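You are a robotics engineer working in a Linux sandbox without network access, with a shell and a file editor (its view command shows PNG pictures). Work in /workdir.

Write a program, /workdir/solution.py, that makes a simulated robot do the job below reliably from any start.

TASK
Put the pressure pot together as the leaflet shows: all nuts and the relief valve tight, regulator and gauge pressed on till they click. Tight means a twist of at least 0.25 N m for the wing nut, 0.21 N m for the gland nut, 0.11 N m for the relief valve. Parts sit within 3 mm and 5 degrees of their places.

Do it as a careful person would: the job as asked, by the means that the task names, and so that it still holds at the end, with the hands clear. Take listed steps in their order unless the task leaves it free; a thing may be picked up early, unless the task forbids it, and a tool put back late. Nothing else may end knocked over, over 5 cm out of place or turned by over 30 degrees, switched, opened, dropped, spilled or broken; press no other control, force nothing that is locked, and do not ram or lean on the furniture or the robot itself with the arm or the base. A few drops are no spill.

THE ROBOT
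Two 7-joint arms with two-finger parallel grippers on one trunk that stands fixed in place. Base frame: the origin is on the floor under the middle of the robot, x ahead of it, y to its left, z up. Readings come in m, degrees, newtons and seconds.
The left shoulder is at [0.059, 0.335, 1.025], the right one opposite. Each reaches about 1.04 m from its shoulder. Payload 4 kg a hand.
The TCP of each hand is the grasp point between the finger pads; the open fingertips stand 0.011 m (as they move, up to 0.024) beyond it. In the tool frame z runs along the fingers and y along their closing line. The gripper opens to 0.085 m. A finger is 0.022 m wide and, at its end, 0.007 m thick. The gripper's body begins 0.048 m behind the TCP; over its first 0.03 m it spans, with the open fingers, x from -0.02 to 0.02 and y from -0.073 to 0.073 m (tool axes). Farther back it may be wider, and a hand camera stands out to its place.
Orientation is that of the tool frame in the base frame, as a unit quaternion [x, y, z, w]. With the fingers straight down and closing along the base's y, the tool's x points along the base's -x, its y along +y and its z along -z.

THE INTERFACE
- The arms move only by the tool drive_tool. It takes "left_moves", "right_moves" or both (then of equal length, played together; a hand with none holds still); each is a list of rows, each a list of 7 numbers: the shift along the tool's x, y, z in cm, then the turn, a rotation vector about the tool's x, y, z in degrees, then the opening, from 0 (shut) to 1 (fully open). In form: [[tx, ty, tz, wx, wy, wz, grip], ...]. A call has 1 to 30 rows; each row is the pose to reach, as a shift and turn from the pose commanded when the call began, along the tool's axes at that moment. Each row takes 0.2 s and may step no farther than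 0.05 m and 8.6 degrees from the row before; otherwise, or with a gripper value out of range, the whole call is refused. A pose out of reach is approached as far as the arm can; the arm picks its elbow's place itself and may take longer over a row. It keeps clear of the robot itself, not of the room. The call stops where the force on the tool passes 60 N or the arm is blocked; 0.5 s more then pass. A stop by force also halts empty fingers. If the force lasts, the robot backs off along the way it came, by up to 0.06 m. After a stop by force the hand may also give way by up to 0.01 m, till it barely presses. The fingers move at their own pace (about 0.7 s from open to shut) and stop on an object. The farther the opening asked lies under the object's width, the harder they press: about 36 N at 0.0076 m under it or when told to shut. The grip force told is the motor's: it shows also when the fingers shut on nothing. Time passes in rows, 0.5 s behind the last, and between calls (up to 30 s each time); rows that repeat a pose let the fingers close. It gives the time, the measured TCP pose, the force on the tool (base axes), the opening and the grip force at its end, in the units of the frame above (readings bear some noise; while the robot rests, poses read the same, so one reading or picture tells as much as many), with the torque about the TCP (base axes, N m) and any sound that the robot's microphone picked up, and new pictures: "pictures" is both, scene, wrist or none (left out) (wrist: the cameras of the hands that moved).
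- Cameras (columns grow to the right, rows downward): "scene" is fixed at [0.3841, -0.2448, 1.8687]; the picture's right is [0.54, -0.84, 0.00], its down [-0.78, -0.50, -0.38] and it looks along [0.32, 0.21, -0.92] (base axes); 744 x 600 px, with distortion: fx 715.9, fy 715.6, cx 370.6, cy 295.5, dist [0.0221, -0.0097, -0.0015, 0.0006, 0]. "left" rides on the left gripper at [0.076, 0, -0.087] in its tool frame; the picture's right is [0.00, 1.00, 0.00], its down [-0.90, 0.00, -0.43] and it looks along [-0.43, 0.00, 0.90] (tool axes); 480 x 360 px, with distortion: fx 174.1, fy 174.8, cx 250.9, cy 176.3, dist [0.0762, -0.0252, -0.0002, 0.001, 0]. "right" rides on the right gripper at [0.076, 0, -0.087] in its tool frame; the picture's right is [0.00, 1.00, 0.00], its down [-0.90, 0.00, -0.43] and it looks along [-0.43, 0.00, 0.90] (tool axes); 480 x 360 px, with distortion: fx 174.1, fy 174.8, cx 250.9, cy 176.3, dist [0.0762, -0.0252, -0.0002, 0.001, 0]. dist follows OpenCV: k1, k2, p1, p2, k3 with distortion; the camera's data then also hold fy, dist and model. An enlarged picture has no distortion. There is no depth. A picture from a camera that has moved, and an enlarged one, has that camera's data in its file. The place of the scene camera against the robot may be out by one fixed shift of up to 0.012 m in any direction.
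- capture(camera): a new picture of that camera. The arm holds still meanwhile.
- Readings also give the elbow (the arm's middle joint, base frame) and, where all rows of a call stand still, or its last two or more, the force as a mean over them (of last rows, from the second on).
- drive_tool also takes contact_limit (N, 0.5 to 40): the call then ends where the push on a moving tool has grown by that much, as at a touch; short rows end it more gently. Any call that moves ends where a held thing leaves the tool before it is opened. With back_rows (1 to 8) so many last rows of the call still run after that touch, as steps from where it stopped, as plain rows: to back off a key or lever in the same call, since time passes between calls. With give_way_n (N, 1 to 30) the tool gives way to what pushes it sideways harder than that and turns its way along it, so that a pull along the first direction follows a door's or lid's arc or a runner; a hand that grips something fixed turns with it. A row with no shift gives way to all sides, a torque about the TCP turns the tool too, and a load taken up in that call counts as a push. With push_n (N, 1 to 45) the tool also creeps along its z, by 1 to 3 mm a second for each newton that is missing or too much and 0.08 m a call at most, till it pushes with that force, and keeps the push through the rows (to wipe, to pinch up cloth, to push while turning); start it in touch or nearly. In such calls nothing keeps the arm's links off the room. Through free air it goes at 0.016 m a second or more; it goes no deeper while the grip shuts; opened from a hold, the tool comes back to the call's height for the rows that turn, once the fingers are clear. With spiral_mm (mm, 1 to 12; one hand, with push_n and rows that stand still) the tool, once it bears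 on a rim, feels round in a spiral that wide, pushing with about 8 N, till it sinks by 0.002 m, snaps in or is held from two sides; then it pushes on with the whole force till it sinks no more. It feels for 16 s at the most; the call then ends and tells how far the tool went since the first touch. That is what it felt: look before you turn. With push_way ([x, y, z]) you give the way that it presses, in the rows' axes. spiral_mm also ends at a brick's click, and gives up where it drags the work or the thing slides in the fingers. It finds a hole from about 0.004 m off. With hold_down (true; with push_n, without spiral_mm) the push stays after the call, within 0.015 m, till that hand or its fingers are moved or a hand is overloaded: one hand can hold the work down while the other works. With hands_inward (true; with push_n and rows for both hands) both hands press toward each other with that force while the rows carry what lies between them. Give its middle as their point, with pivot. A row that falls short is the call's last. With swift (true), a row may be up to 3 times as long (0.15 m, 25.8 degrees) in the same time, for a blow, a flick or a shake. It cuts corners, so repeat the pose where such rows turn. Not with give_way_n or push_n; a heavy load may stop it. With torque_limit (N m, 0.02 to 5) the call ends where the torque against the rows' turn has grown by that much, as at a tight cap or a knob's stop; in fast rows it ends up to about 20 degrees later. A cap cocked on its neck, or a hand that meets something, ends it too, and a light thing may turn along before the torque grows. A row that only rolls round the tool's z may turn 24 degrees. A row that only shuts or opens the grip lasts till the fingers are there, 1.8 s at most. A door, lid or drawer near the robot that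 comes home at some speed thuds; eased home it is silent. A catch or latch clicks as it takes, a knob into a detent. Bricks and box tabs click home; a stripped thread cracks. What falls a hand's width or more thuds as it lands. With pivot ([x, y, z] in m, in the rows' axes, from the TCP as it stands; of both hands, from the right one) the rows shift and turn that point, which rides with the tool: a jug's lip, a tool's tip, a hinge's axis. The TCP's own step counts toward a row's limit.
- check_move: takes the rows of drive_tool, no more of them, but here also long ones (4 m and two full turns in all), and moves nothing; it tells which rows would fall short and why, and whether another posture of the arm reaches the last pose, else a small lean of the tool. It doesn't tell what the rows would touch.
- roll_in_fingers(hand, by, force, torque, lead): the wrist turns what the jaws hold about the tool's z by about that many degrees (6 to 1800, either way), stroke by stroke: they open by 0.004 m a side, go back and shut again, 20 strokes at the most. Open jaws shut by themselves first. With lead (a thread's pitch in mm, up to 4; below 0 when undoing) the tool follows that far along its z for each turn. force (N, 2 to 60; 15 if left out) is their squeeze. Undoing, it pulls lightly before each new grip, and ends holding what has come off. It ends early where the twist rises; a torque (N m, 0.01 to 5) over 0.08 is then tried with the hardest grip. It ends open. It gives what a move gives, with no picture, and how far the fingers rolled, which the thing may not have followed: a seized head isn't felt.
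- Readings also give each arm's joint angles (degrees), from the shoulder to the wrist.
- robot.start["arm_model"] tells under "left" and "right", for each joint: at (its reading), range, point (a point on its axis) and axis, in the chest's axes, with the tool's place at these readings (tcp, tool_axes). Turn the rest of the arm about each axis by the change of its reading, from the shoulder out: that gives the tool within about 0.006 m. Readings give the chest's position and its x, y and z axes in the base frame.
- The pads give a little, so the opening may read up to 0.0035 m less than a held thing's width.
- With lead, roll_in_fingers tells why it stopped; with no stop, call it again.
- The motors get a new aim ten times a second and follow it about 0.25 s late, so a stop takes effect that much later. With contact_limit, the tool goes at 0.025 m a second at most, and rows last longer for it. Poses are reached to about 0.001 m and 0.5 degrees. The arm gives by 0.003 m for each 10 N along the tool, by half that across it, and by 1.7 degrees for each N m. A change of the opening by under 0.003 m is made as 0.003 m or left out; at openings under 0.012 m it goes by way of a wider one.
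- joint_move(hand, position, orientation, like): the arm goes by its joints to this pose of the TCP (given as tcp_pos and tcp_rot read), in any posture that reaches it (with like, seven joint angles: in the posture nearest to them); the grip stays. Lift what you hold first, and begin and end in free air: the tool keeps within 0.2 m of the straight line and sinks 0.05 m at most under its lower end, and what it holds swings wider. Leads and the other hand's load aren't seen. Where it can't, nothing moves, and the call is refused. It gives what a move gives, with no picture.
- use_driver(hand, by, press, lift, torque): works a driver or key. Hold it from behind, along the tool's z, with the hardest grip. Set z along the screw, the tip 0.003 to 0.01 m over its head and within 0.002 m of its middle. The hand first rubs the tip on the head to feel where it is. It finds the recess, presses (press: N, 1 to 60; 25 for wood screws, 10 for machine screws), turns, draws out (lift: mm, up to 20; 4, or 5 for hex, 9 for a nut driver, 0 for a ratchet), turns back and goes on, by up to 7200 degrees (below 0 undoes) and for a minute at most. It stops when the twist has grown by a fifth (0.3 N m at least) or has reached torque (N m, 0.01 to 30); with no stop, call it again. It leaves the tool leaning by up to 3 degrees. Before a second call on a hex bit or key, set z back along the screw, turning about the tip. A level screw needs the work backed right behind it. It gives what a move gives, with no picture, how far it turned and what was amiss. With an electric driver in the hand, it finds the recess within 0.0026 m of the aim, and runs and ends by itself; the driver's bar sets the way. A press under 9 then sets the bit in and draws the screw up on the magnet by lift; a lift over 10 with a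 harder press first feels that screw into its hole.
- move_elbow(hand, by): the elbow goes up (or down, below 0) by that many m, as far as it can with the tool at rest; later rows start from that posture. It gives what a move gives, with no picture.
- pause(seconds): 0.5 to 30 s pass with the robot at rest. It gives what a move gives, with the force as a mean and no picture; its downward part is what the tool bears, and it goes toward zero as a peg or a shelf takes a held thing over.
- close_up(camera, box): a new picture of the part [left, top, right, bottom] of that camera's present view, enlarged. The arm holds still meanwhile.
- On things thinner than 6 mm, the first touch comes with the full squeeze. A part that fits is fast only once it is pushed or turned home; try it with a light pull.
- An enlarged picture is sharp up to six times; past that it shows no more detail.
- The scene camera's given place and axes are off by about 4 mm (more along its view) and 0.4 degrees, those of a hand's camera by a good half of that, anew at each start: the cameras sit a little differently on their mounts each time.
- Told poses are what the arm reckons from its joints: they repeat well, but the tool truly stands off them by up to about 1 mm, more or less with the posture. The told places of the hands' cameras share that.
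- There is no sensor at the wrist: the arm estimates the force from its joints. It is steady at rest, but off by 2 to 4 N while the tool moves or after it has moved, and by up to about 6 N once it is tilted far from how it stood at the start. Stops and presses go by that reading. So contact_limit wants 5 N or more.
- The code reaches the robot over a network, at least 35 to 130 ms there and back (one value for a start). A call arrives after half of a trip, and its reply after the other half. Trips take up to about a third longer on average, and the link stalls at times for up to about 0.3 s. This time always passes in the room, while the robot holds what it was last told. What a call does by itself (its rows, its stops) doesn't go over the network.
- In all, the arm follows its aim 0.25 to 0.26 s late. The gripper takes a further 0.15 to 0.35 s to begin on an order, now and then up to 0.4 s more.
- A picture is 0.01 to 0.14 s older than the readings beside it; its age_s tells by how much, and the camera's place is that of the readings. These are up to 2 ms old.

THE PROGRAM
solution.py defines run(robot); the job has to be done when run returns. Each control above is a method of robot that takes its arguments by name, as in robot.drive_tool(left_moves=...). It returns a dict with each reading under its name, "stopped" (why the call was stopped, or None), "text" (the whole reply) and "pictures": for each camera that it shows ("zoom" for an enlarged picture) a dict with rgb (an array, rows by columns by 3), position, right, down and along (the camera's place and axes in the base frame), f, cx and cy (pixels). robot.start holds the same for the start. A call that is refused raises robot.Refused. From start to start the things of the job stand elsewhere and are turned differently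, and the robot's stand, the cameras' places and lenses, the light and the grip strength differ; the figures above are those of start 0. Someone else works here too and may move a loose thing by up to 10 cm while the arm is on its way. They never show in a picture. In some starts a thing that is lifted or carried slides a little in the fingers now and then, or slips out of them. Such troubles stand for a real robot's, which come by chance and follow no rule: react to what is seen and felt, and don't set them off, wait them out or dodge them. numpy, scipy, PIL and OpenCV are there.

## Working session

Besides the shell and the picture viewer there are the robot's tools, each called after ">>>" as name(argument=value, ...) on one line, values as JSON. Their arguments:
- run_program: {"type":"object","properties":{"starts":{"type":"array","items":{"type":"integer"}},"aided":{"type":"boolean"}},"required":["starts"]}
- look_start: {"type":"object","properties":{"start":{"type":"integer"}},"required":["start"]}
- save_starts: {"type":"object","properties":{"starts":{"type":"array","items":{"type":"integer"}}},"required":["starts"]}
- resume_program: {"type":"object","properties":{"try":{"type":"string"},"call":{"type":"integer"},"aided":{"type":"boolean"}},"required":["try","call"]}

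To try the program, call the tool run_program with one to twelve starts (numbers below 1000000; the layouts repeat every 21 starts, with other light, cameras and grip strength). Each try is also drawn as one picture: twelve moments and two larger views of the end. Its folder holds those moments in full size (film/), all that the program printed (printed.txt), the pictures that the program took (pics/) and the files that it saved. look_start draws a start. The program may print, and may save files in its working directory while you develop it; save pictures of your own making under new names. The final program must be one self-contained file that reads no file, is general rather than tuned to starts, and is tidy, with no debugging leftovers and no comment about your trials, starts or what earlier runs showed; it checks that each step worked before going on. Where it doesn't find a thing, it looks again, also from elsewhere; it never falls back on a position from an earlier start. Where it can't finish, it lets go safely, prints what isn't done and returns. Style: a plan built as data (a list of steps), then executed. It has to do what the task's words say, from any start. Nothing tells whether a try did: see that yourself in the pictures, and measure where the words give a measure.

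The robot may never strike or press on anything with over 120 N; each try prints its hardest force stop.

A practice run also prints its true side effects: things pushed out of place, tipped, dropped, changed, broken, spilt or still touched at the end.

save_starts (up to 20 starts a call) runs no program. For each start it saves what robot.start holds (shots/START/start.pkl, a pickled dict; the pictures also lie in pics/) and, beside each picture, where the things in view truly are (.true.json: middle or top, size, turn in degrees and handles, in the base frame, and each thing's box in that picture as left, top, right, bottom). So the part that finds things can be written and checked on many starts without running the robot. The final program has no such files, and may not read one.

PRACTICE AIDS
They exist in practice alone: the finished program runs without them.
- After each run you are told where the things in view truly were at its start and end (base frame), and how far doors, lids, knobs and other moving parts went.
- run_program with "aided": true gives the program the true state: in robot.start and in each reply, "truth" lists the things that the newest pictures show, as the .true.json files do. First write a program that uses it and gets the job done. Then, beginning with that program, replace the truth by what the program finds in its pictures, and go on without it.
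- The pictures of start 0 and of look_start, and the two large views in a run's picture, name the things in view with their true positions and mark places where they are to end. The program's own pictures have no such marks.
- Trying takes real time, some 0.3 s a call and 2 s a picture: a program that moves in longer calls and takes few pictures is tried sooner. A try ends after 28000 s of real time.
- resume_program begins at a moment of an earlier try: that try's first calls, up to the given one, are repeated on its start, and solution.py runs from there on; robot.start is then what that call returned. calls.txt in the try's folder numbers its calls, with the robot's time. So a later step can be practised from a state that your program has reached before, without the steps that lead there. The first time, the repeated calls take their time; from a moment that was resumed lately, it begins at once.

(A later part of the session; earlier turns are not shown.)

>>> run_program(starts=[5], aided=true)

```text
start 5: the program ran to its end; ended at 43 s after 40 calls; force stops 0; side effects: none; picture: runs/005_start5/film.png
truly, at the start (base frame, m): pressure pot middle [0.672, -0.011, 0.803], turned -89.0 degrees; pot liner middle [0.763, -0.197, 0.787], turned -95.0 degrees; lid gasket middle [0.779, -0.389, 0.754], turned -94.0 degrees; pot lid middle [0.826, 0.274, 0.757], turned -88.0 degrees; pick-up tube middle [0.637, 0.436, 0.824], turned -98.0 degrees; clamp washer middle [0.58, -0.198, 0.758], turned -94.0 degrees; clamp washer middle [0.576, -0.263, 0.758], turned -94.0 degrees; clamp washer middle [0.571, -0.328, 0.758], turned -94.0 degrees; wing nut middle [0.635, -0.202, 0.758], turned -94.0 degrees; wing nut middle [0.631, -0.267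, 0.758], turned -94.0 degrees; wing nut middle [0.626, -0.332, 0.758], turned -94.0 degrees; gland nut middle [0.628, 0.373, 0.756], turned -98.0 degrees; relief valve middle [0.621, 0.322, 0.766], turned -98.0 degrees; air regulator middle [0.614, 0.274, 0.777], turned -98.0 degrees; air gauge middle [0.604, 0.208, 0.766], turned -98.0 degrees; fittings block middle [0.62, 0.317, 0.762], turned -98.0 degrees
truly, at the end (base frame, m): pressure pot middle [0.672, -0.011, 0.803], turned -89.0 degrees; pot liner middle [0.763, -0.197, 0.787], turned -95.0 degrees; lid gasket middle [0.779, -0.389, 0.754], turned -94.0 degrees; pot lid middle [0.826, 0.274, 0.757], turned -88.0 degrees; pick-up tube middle [0.637, 0.436, 0.824], turned -98.0 degrees; clamp washer middle [0.58, -0.198, 0.758], turned -94.0 degrees; clamp washer middle [0.576, -0.263, 0.758], turned -94.0 degrees; clamp washer middle [0.571, -0.328, 0.758], turned -94.0 degrees; wing nut middle [0.635, -0.202, 0.758], turned -94.0 degrees; wing nut middle [0.631, -0.267, 0.758], turned -94.0 degrees; wing nut middle [0.626, -0.332, 0.758], turned -94.0 degrees; gland nut middle [0.628, 0.373, 0.756], turned -98.0 degrees; relief valve middle [0.621, 0.322, 0.766], turned -98.0 degrees; air regulator middle [0.614, 0.274, 0.777], turned -98.0 degrees; air gauge middle [0.604, 0.208, 0.766], turned -98.0 degrees; nut board middle [0.604, -0.265, 0.748], turned -94.0 degrees
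0.11] [0.3, 0.2, 1.1] [0.05, 0.03, -0.06] [7.7, 50.7, -35.5, 59.0, 27.5, 77.5, 141.6]
(0, -0.5, 0) (0, 0, 0) 1 0 t23.7 [-0.3  2.3  0. ] [ 0.   -0.11 -0.11] [0.3, 0.2, 1.0] [0.06, 0.03, -0.06] [7.7, 50.7, -35.5, 59.0, 27.5, 77.5, 141.6]
(0, -0.5, 0) (0, 0, 0) 1 0 t24.5 [0.2 0.6 0. ] [ 0.   -0.11 -0.11] [-0.2, -0.1, 0.2] [0.06, -0.06, -0.06] [7.5, 50.7, -35.5, 59.1, 27.5, 77.5, 141.7]
(0, -0.5, 0) (0, 0, 0) 1 0 t25.3 [0.2 0.7 0.1] [ 0.   -0.11 -0.11] [-0.1, -0.1, 0.2] [0.06, -0.05, -0.06] [7.5, 50.7, -35.5, 59.1, 27.5, 77.5, 141.7]
(0, -0.5, 0) (0, 0, 0) 1 0 t26.1 [0.2 0.7 0. ] [ 0.   -0.11 -0.11] [-0.2, 0.0, 0.2] [0.06, -0.05, -0.08] [7.5, 50.7, -35.5, 59.1, 27.5, 77.5, 141.7]
(0, 0, 10) (0, 0, 0) 2 2 t27.5 [  0.    0.3 -10.4] [ 0.   -0.11 -0.11] [-0.3, 0.2, 0.3] [0.04, -0.12, 0.07] [7.4, 51.2, -35.3, 60.2, 27.7, 76.1, 141.4]
(0, 0, 10) (0, 0, 0) 2 2 t29.0 [ -0.1   0.6 -20.1] [ 0.   -0.11 -0.11] [1.2, 0.6, 1.0] [-0.13, 0.19, 0.13] [7.3, 51.7, -35.2, 61.0, 28.0, 74.8, 141.1]
(0, 0, 10) (0, 0, 0) 2 2 t30.5 [  0.1  -0.1 -30.4] [ 0.   -0.11 -0.11] [-0.2, 0.0, 0.1] [0.06, -0.08, 0.11] [7.2, 52.2, -35.0, 62.0, 28.3, 73.4, 140.9]
(0, 0, -10) (0, 0, 0) 2 2 t32.0 [  0.2  -0.1 -20.1] [ 0.   -0.11 -0.11] [1.2, 0.4, -0.4] [-0.08, 0.13, -0.03] [7.2, 51.7, -35.2, 61.1, 28.0, 74.7, 141.2]
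(0, 0, -10) (0, 0, 0) 2 2 t33.4 [ 0.2 -0.2 -9.9] [ 0.   -0.11 -0.11] [1.2, 0.9, -0.7] [-0.06, 0.08, -0.11] [7.3, 51.1, -35.3, 60.2, 27.7, 76.1, 141.5]
(0, 0, -10) (0, 0, 0) 2 2 t34.8 [ 0.2 -0.2  0.1] [ 0.   -0.11 -0.11] [-0.3, 1.6, -0.6] [-0.16, -0.12, -0.06] [7.4, 50.6, -35.5, 59.2, 27.4, 77.4, 141.8]
(0, 0, 0) (0, 0, 20) 2 2 t36.2 [ 0.3 -0.3 -0.2] [  0.    -0.12 -20.04] [1.1, 0.0, 0.2] [0.09, 0.1, 0.08] [9.1, 49.8, -31.2, 59.1, 24.0, 76.7, 123.7]
(0, 0, 0) (0, 0, 20) 2 2 t37.6 [0.2 0.6 0.1] [ -0.12   0.   -39.99] [0.9, -0.1, -1.2] [0.13, 0.05, 0.03] [10.8, 49.1, -26.8, 58.9, 20.6, 76.3, 105.7]
(0, 0, 0) (0, 0, 20) 2 2 t39.0 [ 0.3  0.2 -0.2] [  0.     0.12 -59.9 ] [1.7, 0.2, -0.7] [0.01, 0.29, 0.01] [12.5, 48.4, -22.5, 59.0, 17.1, 75.7, 87.8]
(0, 0, 0) (0, 0, -20) 2 2 t40.4 [ 0.6  0.2 -0.3] [ -0.12   0.12 -39.99] [1.1, 0.1, -0.5] [0.05, 0.18, 0.05] [10.7, 49.2, -26.9, 58.8, 20.5, 76.3, 105.8]
(0, 0, 0) (0, 0, -20) 2 2 t41.8 [-0.4 -0.2  0.1] [  0.     0.   -20.04] [1.3, 1.3, -0.2] [-0.07, 0.19, 0.02] [9.0, 49.8, -31.2, 59.1, 24.0, 76.8, 123.8]
(0, 0, 0) (0, 0, -20) 2 2 t43.2 [-0.1  0.1 -0.2] [0.   0.   0.23] [0.1, 0.2, -1.0] [0.0, -0.05, 0.09] [7.5, 50.8, -35.5, 58.9, 27.5, 77.7, 142.1]
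```

```bash
cd /workdir; cat $(ls -d runs/* | tail -1)/printed.txt
```

```text
(0, 0, 0) (0, 0, 0) 1 0 t3.0 [0.4 0.1 0.1] [ 0.   -0.11 -0.11] [1.4, 1.4, -0.2] [-0.1, 0.15, 0.07] [7.4, 50.7, -35.5, 59.1, 27.5, 77.5, 141.8]
(0, 0, 0) (0, 0, 0) 1 0 t3.8 [0.3 0.1 0.2] [ 0.   -0.11 -0.11] [1.4, 1.5, -0.1] [-0.11, 0.16, 0.06] [7.4, 50.7, -35.5, 59.1, 27.5, 77.5, 141.8]
 t6.4 [ 0.6203 -0.0999  0.9202] z [ 0.002 -0.    -1.   ] yaw -0.1 F [1.4, 1.5, 0.0] M [-0.11, 0.16, 0.07] gap 0.0851 0.0 q [7.4, 50.7, -35.5, 59.1, 27.5, 77.5, 141.8] None
(0.3, 0, 0) (0, 0, 0) 1 0 t7.2 [0.3 0.1 0.2] [ 0.   -0.11 -0.11] [1.4, 1.4, -0.1] [-0.09, 0.16, 0.07] [7.4, 50.7, -35.5, 59.1, 27.5, 77.5, 141.8]
(0.3, 0, 0) (0, 0, 0) 1 0 t8.1 [0.3 0.1 0.2] [ 0.   -0.11 -0.11] [1.4, 1.4, -0.1] [-0.1, 0.15, 0.07] [7.4, 50.7, -35.5, 59.1, 27.5, 77.5, 141.8]
(0.3, 0, 0) (0, 0, 0) 1 0 t8.9 [-1.1 -0.1  0.1] [ 0.   -0.11 -0.11] [0.7, 1.1, 0.7] [-0.05, 0.04, 0.0] [7.3, 50.5, -35.6, 59.5, 27.4, 77.3, 141.6]
(0.3, 0, 0) (0, 0, 0) 1 0 t9.7 [-1.1 -0.1  0. ] [ 0.   -0.11 -0.11] [0.7, 1.1, 0.7] [-0.04, 0.03, 0.0] [7.4, 50.5, -35.6, 59.5, 27.4, 77.3, 141.7]
(0.3, 0, 0) (0, 0, 0) 1 0 t10.5 [-1.1 -0.1  0. ] [ 0.   -0.11 -0.11] [0.7, 1.1, 0.7] [-0.04, 0.03, 0.0] [7.4, 50.5, -35.6, 59.5, 27.4, 77.3, 141.7]
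(0.3, 0, 0) (0, 0, 0) 1 0 t11.3 [-1.1 -0.1  0. ] [ 0.   -0.11 -0.11] [0.7, 1.1, 0.6] [-0.04, 0.03, 0.0] [7.4, 50.5, -35.6, 59.5, 27.4, 77.3, 141.7]
(0.3, 0, 0) (0, 0, 0) 1 0 t12.1 [-2.   0.7 -0.1] [ 0.   -0.11 -0.11] [0.2, 0.8, 0.8] [-0.02, -0.07, -0.05] [7.4, 50.4, -35.6, 59.7, 27.4, 77.2, 141.5]
(0.3, 0, 0) (0, 0, 0) 1 0 t12.9 [-2.   0.6 -0.1] [ 0.   -0.11 -0.11] [0.2, 0.8, 0.7] [-0.02, -0.08, -0.04] [7.4, 50.4, -35.6, 59.7, 27.4, 77.2, 141.5]
(-0.3, 0, 0) (0, 0, 0) 1 0 t13.7 [-2.   0.6 -0.1] [ 0.   -0.11 -0.11] [0.2, 0.7, 0.7] [-0.02, -0.07, -0.04] [7.4, 50.4, -35.6, 59.7, 27.4, 77.2, 141.5]
(-0.3, 0, 0) (0, 0, 0) 1 0 t14.5 [-2.   0.6 -0.1] [ 0.   -0.11 -0.11] [0.1, 0.7, 0.7] [-0.02, -0.08, -0.05] [7.4, 50.4, -35.6, 59.7, 27.4, 77.2, 141.5]
(-0.3, 0, 0) (0, 0, 0) 1 0 t15.3 [-1.2 -0.2  0. ] [ 0.   -0.11 -0.11] [0.6, 0.8, 0.5] [-0.09, 0.07, -0.09] [7.4, 50.5, -35.6, 59.5, 27.4, 77.3, 141.7]
(-0.3, 0, 0) (0, 0, 0) 1 0 t16.1 [-1.2 -0.1  0. ] [ 0.   -0.11 -0.11] [0.6, 0.7, 0.4] [-0.08, 0.06, -0.09] [7.4, 50.5, -35.6, 59.5, 27.4, 77.3, 141.7]
(-0.3, 0, 0) (0, 0, 0) 1 0 t17.0 [-1.2 -0.1  0. ] [ 0.   -0.11 -0.11] [0.6, 0.7, 0.5] [-0.07, 0.07, -0.09] [7.4, 50.5, -35.6, 59.5, 27.4, 77.3, 141.7]
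(-0.3, 0, 0) (0, 0, 0) 1 0 t17.8 [-1.2 -0.1  0. ] [ 0.   -0.11 -0.11] [0.6, 0.8, 0.4] [-0.08, 0.07, -0.09] [7.4, 50.5, -35.6, 59.5, 27.4, 77.3, 141.7]
(-0.3, 0, 0) (0, 0, 0) 1 0 t18.6 [ 0.1  0.4 -0.3] [ 0.   -0.11 -0.11] [0.5, 1.3, 0.2] [-0.21, -0.03, -0.09] [7.5, 50.7, -35.5, 59.1, 27.5, 77.5, 141.8]
(-0.3, 0, 0) (0, 0, 0) 1 0 t19.5 [ 0.2  0.4 -0.2] [ 0.   -0.11 -0.11] [0.4, 1.3, 0.1] [-0.22, -0.04, -0.1] [7.5, 50.7, -35.5, 59.1, 27.5, 77.5, 141.8]
(0, 0.5, 0) (0, 0, 0) 1 0 t20.3 [ 0.2  0.4 -0.2] [ 0.   -0.11 -0.11] [0.5, 1.3, 0.2] [-0.22, -0.04, -0.1] [7.5, 50.7, -35.5, 59.1, 27.5, 77.5, 141.8]
(0, 0.5, 0) (0, 0, 0) 1 0 t21.2 [ 0.2  0.9 -0.1] [ 0.   -0.11 -0.11] [0.0, 0.5, 0.8] [-0.02, -0.09, -0.09] [7.5, 50.7, -35.5, 59.0, 27.5, 77.5, 141.7]
(0, 0.5, 0) (0, 0, 0) 1 0 t22.0 [0.5 1.6 0. ] [ 0.   -0.11 -0.11] [0.1, 0.0, 0.9] [0.03, -0.05, -0.08] [7.6, 50.8, -35.5, 58.8, 27.5, 77.6, 141.7]
(0, 0.5, 0) (0, 0, 0) 1 0 t22.9 [-0.3  2.4 -0.2] [ 0.   -0.11 -0.11] [0.3, 0.2, 1.1] [0.05, 0.03, -0.06] [7.7, 50.7, -35.5, 59.0, 27.5, 77.5, 141.6]
(0, -0.5, 0) (0, 0, 0) 1 0 t23.7 [-0.3  2.3  0. ] [ 0.   -0.11 -0.11] [0.3, 0.2, 1.0] [0.06, 0.03, -0.06] [7.7, 50.7, -35.5, 59.0, 27.5, 77.5, 141.6]
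(0, -0.5, 0) (0, 0, 0) 1 0 t24.5 [0.2 0.6 0. ] [ 0.   -0.11 -0.11] [-0.2, -0.1, 0.2] [0.06, -0.06, -0.06] [7.5, 50.7, -35.5, 59.1, 27.5, 77.5, 141.7]
(0, -0.5, 0) (0, 0, 0) 1 0 t25.3 [0.2 0.7 0.1] [ 0.   -0.11 -0.11] [-0.1, -0.1, 0.2] [0.06, -0.05, -0.06] [7.5, 50.7, -35.5, 59.1, 27.5, 77.5, 141.7]
(0, -0.5, 0) (0, 0, 0) 1 0 t26.1 [0.2 0.7 0. ] [ 0.   -0.11 -0.11] [-0.2, 0.0, 0.2] [0.06, -0.05, -0.08] [7.5, 50.7, -35.5, 59.1, 27.5, 77.5, 141.7]
(0, 0, 10) (0, 0, 0) 2 2 t27.5 [  0.    0.3 -10.4] [ 0.   -0.11 -0.11] [-0.3, 0.2, 0.3] [0.04, -0.12, 0.07] [7.4, 51.2, -35.3, 60.2, 27.7, 76.1, 141.4]
(0, 0, 10) (0, 0, 0) 2 2 t29.0 [ -0.1   0.6 -20.1] [ 0.   -0.11 -0.11] [1.2, 0.6, 1.0] [-0.13, 0.19, 0.13] [7.3, 51.7, -35.2, 61.0, 28.0, 74.8, 141.1]
(0, 0, 10) (0, 0, 0) 2 2 t30.5 [  0.1  -0.1 -30.4] [ 0.   -0.11 -0.11] [-0.2, 0.0, 0.1] [0.06, -0.08, 0.11] [7.2, 52.2, -35.0, 62.0, 28.3, 73.4, 140.9]
(0, 0, -10) (0, 0, 0) 2 2 t32.0 [  0.2  -0.1 -20.1] [ 0.   -0.11 -0.11] [1.2, 0.4, -0.4] [-0.08, 0.13, -0.03] [7.2, 51.7, -35.2, 61.1, 28.0, 74.7, 141.2]
(0, 0, -10) (0, 0, 0) 2 2 t33.4 [ 0.2 -0.2 -9.9] [ 0.   -0.11 -0.11] [1.2, 0.9, -0.7] [-0.06, 0.08, -0.11] [7.3, 51.1, -35.3, 60.2, 27.7, 76.1, 141.5]
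(0, 0, -10) (0, 0, 0) 2 2 t34.8 [ 0.2 -0.2  0.1] [ 0.   -0.11 -0.11] [-0.3, 1.6, -0.6] [-0.16, -0.12, -0.06] [7.4, 50.6, -35.5, 59.2, 27.4, 77.4, 141.8]
(0, 0, 0) (0, 0, 20) 2 2 t36.2 [ 0.3 -0.3 -0.2] [  0.    -0.12 -20.04] [1.1, 0.0, 0.2] [0.09, 0.1, 0.08] [9.1, 49.8, -31.2, 59.1, 24.0, 76.7, 123.7]
(0, 0, 0) (0, 0, 20) 2 2 t37.6 [0.2 0.6 0.1] [ -0.12   0.   -39.99] [0.9, -0.1, -1.2] [0.13, 0.05, 0.03] [10.8, 49.1, -26.8, 58.9, 20.6, 76.3, 105.7]
(0, 0, 0) (0, 0, 20) 2 2 t39.0 [ 0.3  0.2 -0.2] [  0.     0.12 -59.9 ] [1.7, 0.2, -0.7] [0.01, 0.29, 0.01] [12.5, 48.4, -22.5, 59.0, 17.1, 75.7, 87.8]
(0, 0, 0) (0, 0, -20) 2 2 t40.4 [ 0.6  0.2 -0.3] [ -0.12   0.12 -39.99] [1.1, 0.1, -0.5] [0.05, 0.18, 0.05] [10.7, 49.2, -26.9, 58.8, 20.5, 76.3, 105.8]
(0, 0, 0) (0, 0, -20) 2 2 t41.8 [-0.4 -0.2  0.1] [  0.     0.   -20.04] [1.3, 1.3, -0.2] [-0.07, 0.19, 0.02] [9.0, 49.8, -31.2, 59.1, 24.0, 76.8, 123.8]
(0, 0, 0) (0, 0, -20) 2 2 t43.2 [-0.1  0.1 -0.2] [0.   0.   0.23] [0.1, 0.2, -1.0] [0.0, -0.05, 0.09] [7.5, 50.8, -35.5, 58.9, 27.5, 77.7, 142.1]
```

```bash
cd /workdir
cat > dev/base.py <<'E'
import numpy as np, cv2, pickle
from scipy.spatial.transform import Rotation as Rot
np.set_printoptions(suppress=True, precision=4, linewidth=200)
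LOG=open('log.txt','w')
def log(*a): print(*a,file=LOG,flush=True)
DOWN = np.diag([-1.0, 1.0, -1.0])
SH={'left':np.array([0.059,0.335,1.025]),'right':np.array([0.059,-0.335,1.025])}
def down(yaw=0.0, tilt=0.0, toward=0.0):
    ax = np.array([np.sin(np.radians(toward)), -np.cos(np.radians(toward)), 0])
    return Rot.from_rotvec(ax*np.radians(tilt)).as_matrix() @ Rot.from_euler('z', yaw, degrees=True).as_matrix() @ DOWN
CAMP=np.array([0.076,0,-0.087]); CAMR=np.array([[0,1,0],[-0.9022,0,-0.4314],[-0.4314,0,0.9022]])
class Bot:
    def __init__(s, robot):
        s.r = robot; s.last = robot.start; s.grip = {h: min(1,robot.start[h+'_finger_gap']/0.085) for h in ('left','right')}
        s.cmd={h:s.pose(h) for h in SH}; s.n=0
        s.lens={c:robot.start['pictures'][c] for c in robot.start.get('pictures',{})}
        s.truth={}
        s.note(robot.start)
    def note(s,r):
        seen={}
        for t in r.get('truth',[]) or []:
            seen.setdefault(t['name'],[]).append(t)
        s.truth.update(seen)
    def T(s,name,i=0): return np.array(s.truth[name][i]['centre'])
    def pose(s, h):
        return np.array(s.last[h+'_tcp_pos']), Rot.from_quat(s.last[h+'_tcp_rot']).as_matrix()
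    def call(s, name, **k):
        r = getattr(s.r, name)(**k); s.n+=1
        if 'left_tcp_pos' in r: s.last = r
        s.note(r)
        return r
    def sync(s,h): s.cmd[h]=s.pose(h)
    def rows(s, h, p, R, step=0.04, turn=8, grip=None):
        p0, R0 = s.cmd[h]
        d = R0.T @ (np.array(p)-p0); w = Rot.from_matrix(R0.T @ R).as_rotvec(degrees=True)
        n = int(max(1, np.ceil(np.linalg.norm(d)/step), np.ceil(np.linalg.norm(w)/turn)))
        g = s.grip[h] if grip is None else grip
        return [[*map(float,d*100*i/n), *map(float,w*i/n), float(g)] for i in range(1, n+1)]
    def run_rows(s,h,rows,**k):
        r = s.call('drive_tool', **{h+'_moves': rows}, **k)
        p0,R0=s.cmd[h]; row=np.array(rows[-1])
        s.cmd[h]=(p0+R0@row[:3]/100, R0@Rot.from_rotvec(row[3:6],degrees=True).as_matrix())
        if r['stopped'] or 'out of reach' in r['text'] or 'push_n' in k or 'give_way_n' in k: s.sync(h)
        return r
    def go(s, h, p, R=None, step=0.04, turn=8, grip=None, hold=0, **k):
        if R is None: R = s.cmd[h][1]
        if grip is not None: s.grip[h] = grip
        while True:
            rows = s.rows(h, p, R, step, turn); rows+= [rows[-1]]*hold
            r = s.run_rows(h,rows[:30],**k)
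            if len(rows) <= 30 or r['stopped'] or 'out of reach' in r['text']: return r
    def by(s,h,d,**k): return s.go(h,s.cmd[h][0]+np.array(d),**k)
    def jaw(s,h,w):
        s.grip[h]=float(np.clip(w/0.085,0,1))
        return s.run_rows(h,[[0,0,0,0,0,0,s.grip[h]]])
    def extra(s,r=None):
        r=r or s.last
        return ' | '.join(l for l in r['text'].split('\n') if not l.startswith(('t:','left_','right_','chest','right joints allow','left joints allow')))
    def brief(s, h, tag=''):
        r = s.last; p,R = s.pose(h)
        log('#%d'%s.n,tag, 't%.1f'%r['t'], np.round(p,4), 'z',np.round(R[:,2],3),'yaw %.1f'%np.degrees(np.arctan2(-R[1,0],-R[0,0])), 'F', r[h+'_contact_force'], 'M', r[h+'_moment'], 'gap', r[h+'_finger_gap'], r[h+'_grasp_force'], 'q', np.round(r[h+'_joint angles']).astype(int), s.extra())
    def zoom(s,c,P,rad):
        if c=='scene':
            L=s.lens[c]; C=L['position']; M=np.array([L['right'],L['down'],L['along']]); W,H=744,600
        else:
            L=s.lens.get(c,dict(f=174.1,cx=245,cy=178)); p,R=s.pose(c); C=p+R@CAMP; M=CAMR@R.T; W,H=480,360
        q=M@(np.array(P)-C); u=L['cx']+L['f']*q[0]/q[2]; v=L['cy']+L['f']*q[1]/q[2]
        hh=min(max(L['f']*rad/q[2],H/12),H/2-1); hw=hh*W/H
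        u=np.clip(u,hw,W-hw); v=np.clip(v,hh,H-hh)
        r=s.call('close_up',camera=c,box=[int(round(x)) for x in (u-hw,v-hh,u+hw,v+hh)])
        return r['pictures']['zoom']
    def aim(s,h,P,dist,yaw=0,tilt=0,toward=0,**k):
        """put the camera so that P is on the tool axis dist beyond the TCP"""
        R=down(yaw,tilt,toward)
        return s.go(h,np.array(P)-R[:,2]*dist,R,**k)
E
cat > dev/mk.sh <<'E'
#!/bin/bash
cd /workdir; cat dev/base.py - > solution.py
E
cat > dev/sheet.py <<'E'
import sys,glob,cv2,numpy as np,os
run=sys.argv[1]
run=sorted(glob.glob('/workdir/runs/*'))[int(run)] if run.startswith('-') else glob.glob('/workdir/runs/%03d_*'%int(run))[0]
pat=sys.argv[2]; cols=int(sys.argv[3]); 
f=sorted(x for x in glob.glob(run+'/pics/*'+pat+'*.png'))
if len(sys.argv)>4 and sys.argv[4]!='all':
    sel=sys.argv[4]
    f=eval('f['+sel+']') if ':' in sel else [f[int(i)] for i in sel.split(',')]
W=int(sys.argv[5]) if len(sys.argv)>5 else 480; H=W*3//4
ims=[]
for x in f:
    im=cv2.resize(cv2.imread(x),(W,H),interpolation=cv2.INTER_AREA); cv2.putText(im,os.path.basename(x)[:-4],(4,16),0,0.5,(0,255,255),1); ims.append(im)
while len(ims)%cols: ims.append(np.zeros_like(ims[0]))
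cv2.imwrite('/tmp/a.png',np.vstack([np.hstack(ims[i:i+cols]) for i in range(0,len(ims),cols)])); print(run,len(f),cv2.imread(f[0]).shape)
E
chmod +x dev/mk.sh; dev/mk.sh <<'E'
def run(robot):
    b=Bot(robot)
    pot=b.T('pressure pot'); lid=b.T('pot lid')
    h='left'
    # side views of the fittings: camera on the robot side, low
    for name,z,rad in [('pick-up tube',0.87,0.04),('gland nut',0.756,0.025),('relief valve',0.766,0.028),('air regulator',0.777,0.04),('air gauge',0.766,0.03)]:
        P=b.T(name); P[2]=z
        b.go(h,(0.50,P[1],0.95),down(0,40,0)); 
        b.go(h,P+np.array([-0.06,0,0.075]),down(0,40,0)); b.brief(h,name)
        b.zoom(h,P,rad)
        b.by(h,(0,0,0.05))
    b.go(h,(0.68,0.27,0.90),down(0,30,0))
    b.go(h,(lid[0]-0.08,lid[1],0.83),down(0,35,0),pictures='both'); b.brief(h,'lid')
    b.zoom(h,lid,0.05)
    b.go(h,(0.5,0.3,1.0),down(0))
    h='right'
    P=b.T('wing nut',1)
    b.go(h,P+np.array([-0.06,0,0.095]),down(0,40,0)); b.brief(h,'nut'); b.zoom(h,P,0.02)
    b.go(h,(0.52,pot[1],0.96),down(0,40,0));
    b.go(h,(pot[0]-0.13,pot[1],0.90),down(0,40,0),pictures='both'); b.brief(h,'pot'); 
    b.zoom(h,pot+[-0.084,0,0.05],0.015); b.zoom(h,pot+[-0.042,0.073,0.05],0.02);b.zoom(h,pot+[0.084,0.0,0.05],0.02)
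    b.go(h,(pot[0]-0.03,pot[1],0.93),down(0),grip=0,pictures='wrist'); b.brief(h,'over')
    b.go(h,(pot[0]-0.03,pot[1],0.815),contact_limit=8); b.brief(h,'in')
    for i in range(8):
        b.by(h,(-0.008,0,0),contact_limit=20,step=0.004); b.brief(h,'pull')
        if b.last['stopped']: break
    b.by(h,(0.01,0,0),pictures='both'); b.by(h,(0,0,0.12))
E
```

```text
(no output)
```

>>> run_program(starts=[5], aided=true)

```text
start 5: the program ran to its end; ended at 54 s after 43 calls; force stops 0; side effects: none; picture: runs/006_start5/film.png
truly, at the start (base frame, m): pressure pot middle [0.672, -0.011, 0.803], turned -89.0 degrees; pot liner middle [0.763, -0.197, 0.787], turned -95.0 degrees; lid gasket middle [0.779, -0.389, 0.754], turned -94.0 degrees; pot lid middle [0.826, 0.274, 0.757], turned -88.0 degrees; pick-up tube middle [0.637, 0.436, 0.824], turned -98.0 degrees; clamp washer middle [0.58, -0.198, 0.758], turned -94.0 degrees; clamp washer middle [0.576, -0.263, 0.758], turned -94.0 degrees; clamp washer middle [0.571, -0.328, 0.758], turned -94.0 degrees; wing nut middle [0.635, -0.202, 0.758], turned -94.0 degrees; wing nut middle [0.631, -0.267, 0.758], turned -94.0 degrees; wing nut middle [0.626, -0.332, 0.758], turned -94.0 degrees; gland nut middle [0.628, 0.373, 0.756], turned -98.0 degrees; relief valve middle [0.621, 0.322, 0.766], turned -98.0 degrees; air regulator middle [0.614, 0.274, 0.777], turned -98.0 degrees; air gauge middle [0.604, 0.208, 0.766], turned -98.0 degrees; fittings block middle [0.62, 0.317, 0.762], turned -98.0 degrees
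truly, at the end (base frame, m): pressure pot middle [0.632, -0.011, 0.803], turned -89.0 degrees; pot liner middle [0.763, -0.197, 0.787], turned -95.0 degrees; lid gasket middle [0.779, -0.389, 0.754], turned -94.0 degrees; pot lid middle [0.826, 0.274, 0.757], turned -88.0 degrees; clamp washer middle [0.58, -0.198, 0.758], turned -94.0 degrees; clamp washer middle [0.576, -0.263, 0.758], turned -94.0 degrees; clamp washer middle [0.571, -0.328, 0.758], turned -94.0 degrees; wing nut middle [0.635, -0.202, 0.758], turned -94.0 degrees; wing nut middle [0.631, -0.267, 0.758], turned -94.0 degrees; wing nut middle [0.626, -0.332, 0.758], turned -94.0 degrees; gland nut middle [0.628, 0.373, 0.756], turned -98.0 degrees; relief valve middle [0.621, 0.322, 0.766], turned -98.0 degrees; air regulator middle [0.614, 0.274, 0.777], turned -98.0 degrees; air gauge middle [0.604, 0.208, 0.766], turned -98.0 degrees; fittings block middle [0.62, 0.317, 0.762], turned -98.0 degrees; nut board middle [0.604, -0.265, 0.748], turned -94.0 degrees
```

```bash
cd /workdir; R=$(ls -d runs/* | tail -1); ls $R; cat $R/log.txt; python3 dev/sheet.py -1 zoom 4
```

```text
calls.txt
film
film.png
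log.txt
pics
printed.txt
solution.py
#2 pick-up tube t3.9 [0.5772 0.4356 0.945 ] z [ 0.639 -0.001 -0.769] yaw -0.1 F [-1.4, -1.7, -0.6] M [0.28, -0.42, 0.05] gap 0.0851 0.2 q [-44  22 -33 120  25   2 173] 
#6 gland nut t8.2 [0.5681 0.373  0.8308] z [ 0.646 -0.002 -0.763] yaw 0.1 F [0.2, -1.9, 0.0] M [0.39, -0.14, 0.33] gap 0.0851 0.1 q [  3  35  16 132  27 -30 158] 
#10 relief valve t11.9 [0.5618 0.3225 0.8404] z [ 0.645  0.001 -0.765] yaw 0.1 F [-0.6, -1.4, 0.1] M [0.28, -0.22, 0.22] gap 0.0851 0.0 q [ 16  33  20 134  19 -27 156] 
#14 air regulator t16.3 [0.5535 0.2741 0.8514] z [ 0.645 -0.001 -0.765] yaw 0.2 F [-0.6, -1.4, -0.1] M [0.33, -0.22, 0.18] gap 0.0851 0.0 q [ 32  32  30 134  18 -24 148] 
#18 air gauge t20.0 [0.5441 0.2078 0.8409] z [ 0.646  0.001 -0.763] yaw 0.1 F [0.6, -1.5, -0.2] M [0.28, -0.04, 0.22] gap 0.0851 0.0 q [ 50  36  36 133  11 -22 142] 
#22 lid t24.0 [0.746  0.2745 0.8305] z [ 0.574 -0.001 -0.819] yaw -0.1 F [-0.2, -0.3, -0.5] M [0.0, -0.33, 0.06] gap 0.0851 0.0 q [  6  46   0  92  26   8 149] 
#25 nut t30.0 [ 0.5715 -0.2665  0.8533] z [ 0.643  0.    -0.766] yaw -0.0 F [-1.2, 0.1, -0.5] M [0.1, -0.26, 0.17] gap 0.0851 0.0 q [ 48  40  52 131  46 -30 115] 
#28 pot t33.7 [ 0.5414 -0.0112  0.8996] z [ 0.645 -0.001 -0.765] yaw -0.1 F [-1.6, -0.5, -0.2] M [0.23, -0.32, 0.16] gap 0.0851 0.1 q [ 72  36  35 109  37  15  98] 
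#32 over t36.3 [ 0.6414 -0.0106  0.9303] z [ 0.006  0.002 -1.   ] yaw 0.1 F [1.1, 0.9, -0.3] M [-0.13, 0.07, 0.02] gap 0.0 24.8 q [ 27  56  -5  38   4  86 150] 
#33 in t41.6 [ 0.6419 -0.0107  0.8146] z [ 0.006 -0.002 -1.   ] yaw 0.1 F [1.0, -0.4, 0.0] M [0.1, 0.16, 0.12] gap 0.0 25.4 q [ 27  61  -5  49   5  70 149] 
#34 pull t42.8 [ 0.634  -0.0106  0.8151] z [ 0.006 -0.002 -1.   ] yaw 0.1 F [0.3, -0.2, -0.1] M [0.1, -0.08, -0.04] gap 0.0 25.3 q [ 27  60  -5  52   5  69 148] 
#35 pull t44.0 [ 0.63   -0.0112  0.8162] z [ 0.    -0.002 -1.   ] yaw -0.0 F [7.2, 0.8, 0.9] M [0.1, 0.2, 0.04] gap 0.0 24.2 q [ 27  59  -6  52   5  69 148] 
#36 pull t45.2 [ 0.623  -0.0118  0.8185] z [-0.    -0.002 -1.   ] yaw -0.1 F [8.6, 0.1, 3.0] M [0.16, 0.41, 0.09] gap 0.0 23.6 q [ 28  58  -4  55   4  68 148] 
#37 pull t46.4 [ 0.6163 -0.012   0.8205] z [ 0.004 -0.    -1.   ] yaw -0.2 F [8.8, 0.1, 3.2] M [-0.04, 0.34, -0.1] gap 0.0 24.0 q [ 28  57  -4  57   4  66 148] 
#38 pull t47.6 [ 0.609  -0.0118  0.8225] z [ 0.004  0.002 -1.   ] yaw -0.2 F [9.3, 0.3, 6.6] M [0.19, 0.23, 0.06] gap 0.0 24.1 q [ 28  56  -4  59   4  65 148] 
#39 pull t48.8 [ 0.6011 -0.0114  0.8227] z [ 0.006  0.004 -1.   ] yaw -0.2 F [7.5, 0.2, 6.6] M [0.15, 0.16, 0.05] gap 0.0 24.1 q [ 28  55  -4  61   4  64 147] 
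#40 pull t50.1 [ 0.5923 -0.0118  0.8227] z [ 0.006 -0.    -1.   ] yaw -0.2 F [8.0, -1.9, 6.8] M [0.23, 0.35, 0.01] gap 0.0 24.0 q [ 29  54  -4  63   4  63 146] 
#41 pull t51.3 [ 0.5842 -0.0115  0.8225] z [ 0.004  0.002 -1.   ] yaw -0.1 F [9.0, -1.9, 8.3] M [0.29, 0.58, 0.03] gap 0.0 23.9 q [ 29  53  -5  65   4  62 146] 
/workdir/runs/006_start5 10 (358, 480, 3)
```

View /tmp/a.png

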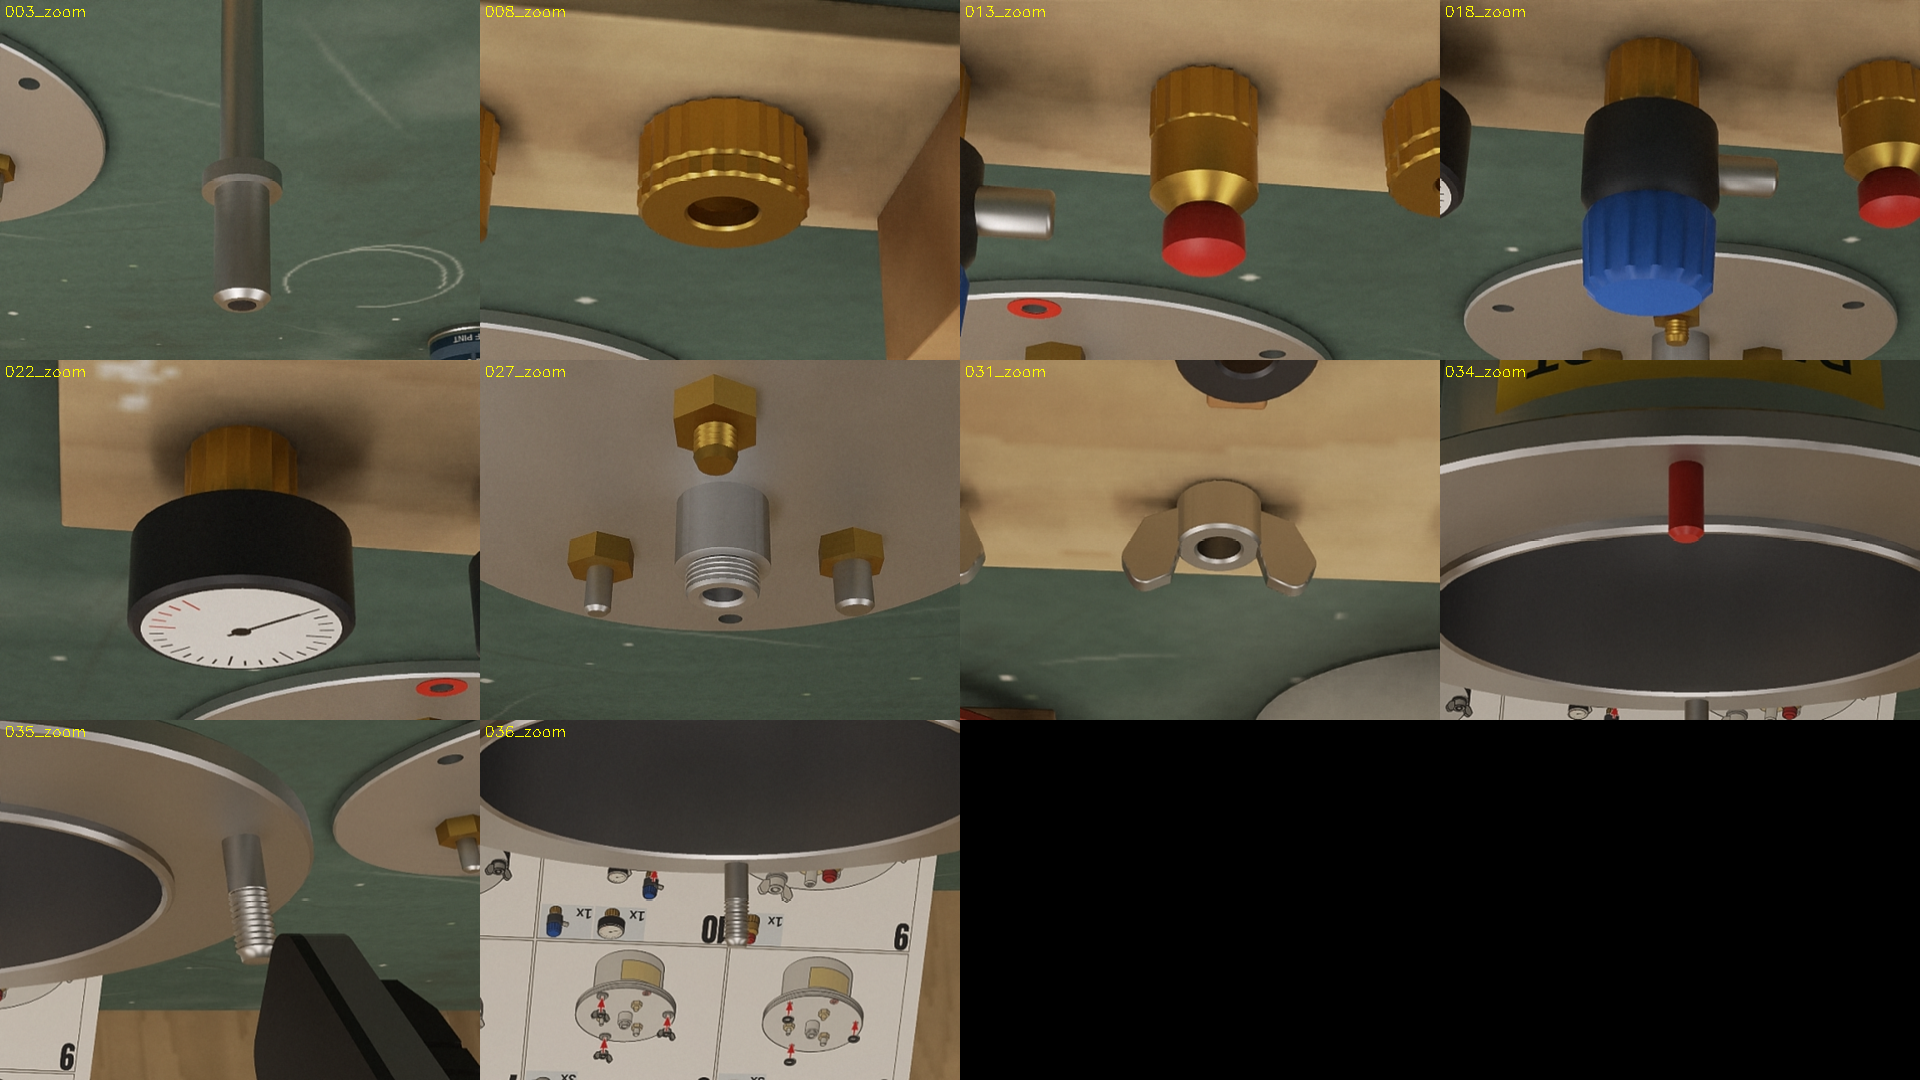

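```bash
cd /workdir; cat >> dev/base.py <<'E'
DATA=[]
def keep(b,h,pic,tag,**k):
    DATA.append(dict(tag=tag,hand=h,pic=pic,pose=b.pose(h) if h!='scene' else None,n=b.n,gap=b.last.get(h+'_finger_gap'),truth=dict(b.truth),**k))
def dump(): pickle.dump(DATA,open('data.pkl','wb'))
E
dev/mk.sh <<'E'
def run(robot):
    b=Bot(robot)
    pot=b.T('pressure pot'); lid=b.T('pot lid')
    for h,name,i,top in (('right','clamp washer',1,0.76),('left','air gauge',0,0.785)):
        P=b.T(name,i); P[2]=top
        b.aim(h,P,0.2)
        for yaw,d,off in ((0,0.2,(0,0)),(0,0.2,(0,0.08)),(0,0.2,(0,-0.08)),(0,0.11,(0,0)),(-90,0.11,(0,0)),(-90,0.2,(0,0)),(-180,0.2,(0,0)),(-180,0.11,(0,0)),(-270,0.11,(0,0)),(-270,0.2,(0,0))):
            b.aim(h,P+[off[0],off[1],0],d,yaw); b.brief(h,'cal')
            keep(b,h,b.zoom(h,P,0.025),'cal',P=P)
        b.aim(h,P,0.2,-135); b.aim(h,P,0.2,0)
        if h=='right':
            for name,i,top,rad in (('clamp washer',1,0.76,0.015),('wing nut',1,0.758,0.02)):
                P=b.T(name,i); P[2]=top
                for yaw in (0,-90):
                    b.aim(h,P,0.1,yaw); b.aim(h,P,0.05,yaw); keep(b,h,b.zoom(h,P,rad),name,P=P); b.aim(h,P,0.1,yaw)
            b.go(h,(0.5,-0.25,1.0),down(0))
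        else:
            for name,i,top,rad in (('gland nut',0,0.763,0.02),('relief valve',0,0.775,0.02),('air regulator',0,0.795,0.03),('air gauge',0,0.785,0.025),('pick-up tube',0,0.89,0.02)):
                P=b.T(name,i); P[2]=top
                b.aim(h,P,max(0.05,0.94-top),0); b.aim(h,P,0.06 if name!='gland nut' else 0.17,0); keep(b,h,b.zoom(h,P,rad),name,P=P); b.aim(h,P,max(0.05,0.94-top),0)
    # the right hand seen by the left camera
    b.go('right',(0.55,-0.1,0.98),down(0),grip=0.3)
    b.go('left',(0.55,0.25,1.05),down(0))
    R=Rot.from_euler('x',-70,degrees=True).as_matrix()@down(-90)
    b.go('left',(0.55,0.2,1.05),R); b.brief('left','side')
    P=np.array([0.55,-0.1,1.08])
    keep(b,'left',b.zoom('left',P,0.15),'hand',other=b.pose('right'))
    b.go('right',(0.55,-0.1,0.98),down(-90))
    keep(b,'left',b.zoom('left',P,0.15),'hand',other=b.pose('right'))
    b.jaw('right',0.085)
    keep(b,'left',b.zoom('left',P,0.15),'hand',other=b.pose('right'))
    b.go('right',(0.55,-0.1,0.98),down(-180),grip=0.3);b.go('right',(0.55,-0.1,0.98),down(-270))
    keep(b,'left',b.zoom('left',P,0.15),'hand',other=b.pose('right'))
    dump()
E
```

```text
(no output)
```

>>> run_program(starts=[5], aided=true)

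```text
start 5: the program ran to its end; ended at 118 s after 94 calls; force stops 0; side effects: none; picture: runs/007_start5/film.png
truly, at the start (base frame, m): pressure pot middle [0.672, -0.011, 0.803], turned -89.0 degrees; pot liner middle [0.763, -0.197, 0.787], turned -95.0 degrees; lid gasket middle [0.779, -0.389, 0.754], turned -94.0 degrees; pot lid middle [0.826, 0.274, 0.757], turned -88.0 degrees; pick-up tube middle [0.637, 0.436, 0.824], turned -98.0 degrees; clamp washer middle [0.58, -0.198, 0.758], turned -94.0 degrees; clamp washer middle [0.576, -0.263, 0.758], turned -94.0 degrees; clamp washer middle [0.571, -0.328, 0.758], turned -94.0 degrees; wing nut middle [0.635, -0.202, 0.758], turned -94.0 degrees; wing nut middle [0.631, -0.267, 0.758], turned -94.0 degrees; wing nut middle [0.626, -0.332, 0.758], turned -94.0 degrees; gland nut middle [0.628, 0.373, 0.756], turned -98.0 degrees; relief valve middle [0.621, 0.322, 0.766], turned -98.0 degrees; air regulator middle [0.614, 0.274, 0.777], turned -98.0 degrees; air gauge middle [0.604, 0.208, 0.766], turned -98.0 degrees; fittings block middle [0.62, 0.317, 0.762], turned -98.0 degrees
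truly, at the end (base frame, m): pressure pot middle [0.672, -0.011, 0.803], turned -89.0 degrees; pot liner middle [0.763, -0.197, 0.787], turned -95.0 degrees; lid gasket middle [0.779, -0.389, 0.754], turned -94.0 degrees; pot lid middle [0.826, 0.274, 0.757], turned -88.0 degrees; pick-up tube middle [0.637, 0.436, 0.824], turned -98.0 degrees; clamp washer middle [0.58, -0.198, 0.758], turned -94.0 degrees; clamp washer middle [0.576, -0.263, 0.758], turned -94.0 degrees; clamp washer middle [0.571, -0.328, 0.758], turned -94.0 degrees; wing nut middle [0.635, -0.202, 0.758], turned -94.0 degrees; wing nut middle [0.631, -0.267, 0.758], turned -94.0 degrees; wing nut middle [0.626, -0.332, 0.758], turned -94.0 degrees; gland nut middle [0.628, 0.373, 0.756], turned -98.0 degrees; relief valve middle [0.621, 0.322, 0.766], turned -98.0 degrees; air regulator middle [0.614, 0.274, 0.777], turned -98.0 degrees; air gauge middle [0.604, 0.208, 0.766], turned -98.0 degrees; nut board middle [0.604, -0.265, 0.748], turned -94.0 degrees
```

```bash
cd /workdir; R=$(ls -d runs/* | tail -1); ls $R; tail -3 $R/log.txt; python3 dev/sheet.py -1 zoom 5 0,3,10,11,12,13,14,17,24,25,26,27,28 400
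```

```text
calls.txt
data.pkl
film
film.png
log.txt
pics
printed.txt
solution.py
#58 cal t70.2 [0.6044 0.2087 0.8956] z [-0.     0.003 -1.   ] yaw 90.2 F [1.4, -0.7, -0.5] M [0.12, 0.27, -0.04] gap 0.0851 0.0 q [-19  68 -85  74  67  92  36] 
#60 cal t71.6 [0.6034 0.2088 0.9853] z [ 0.001 -0.001 -1.   ] yaw 89.8 F [1.0, 0.4, -0.3] M [-0.02, 0.27, -0.09] gap 0.0851 0.1 q [-17  61 -88  65  63 100  40] 
#86 side t106.0 [0.5493 0.2011 1.0508] z [ 0.003 -0.94  -0.342] yaw -90.4 F [0.0, -2.5, 2.6] M [0.34, 0.16, 0.27] gap 0.0851 0.0 q [-17  39   3  89 -64  93 -48] 
/workdir/runs/007_start5 13 (358, 480, 3)
```

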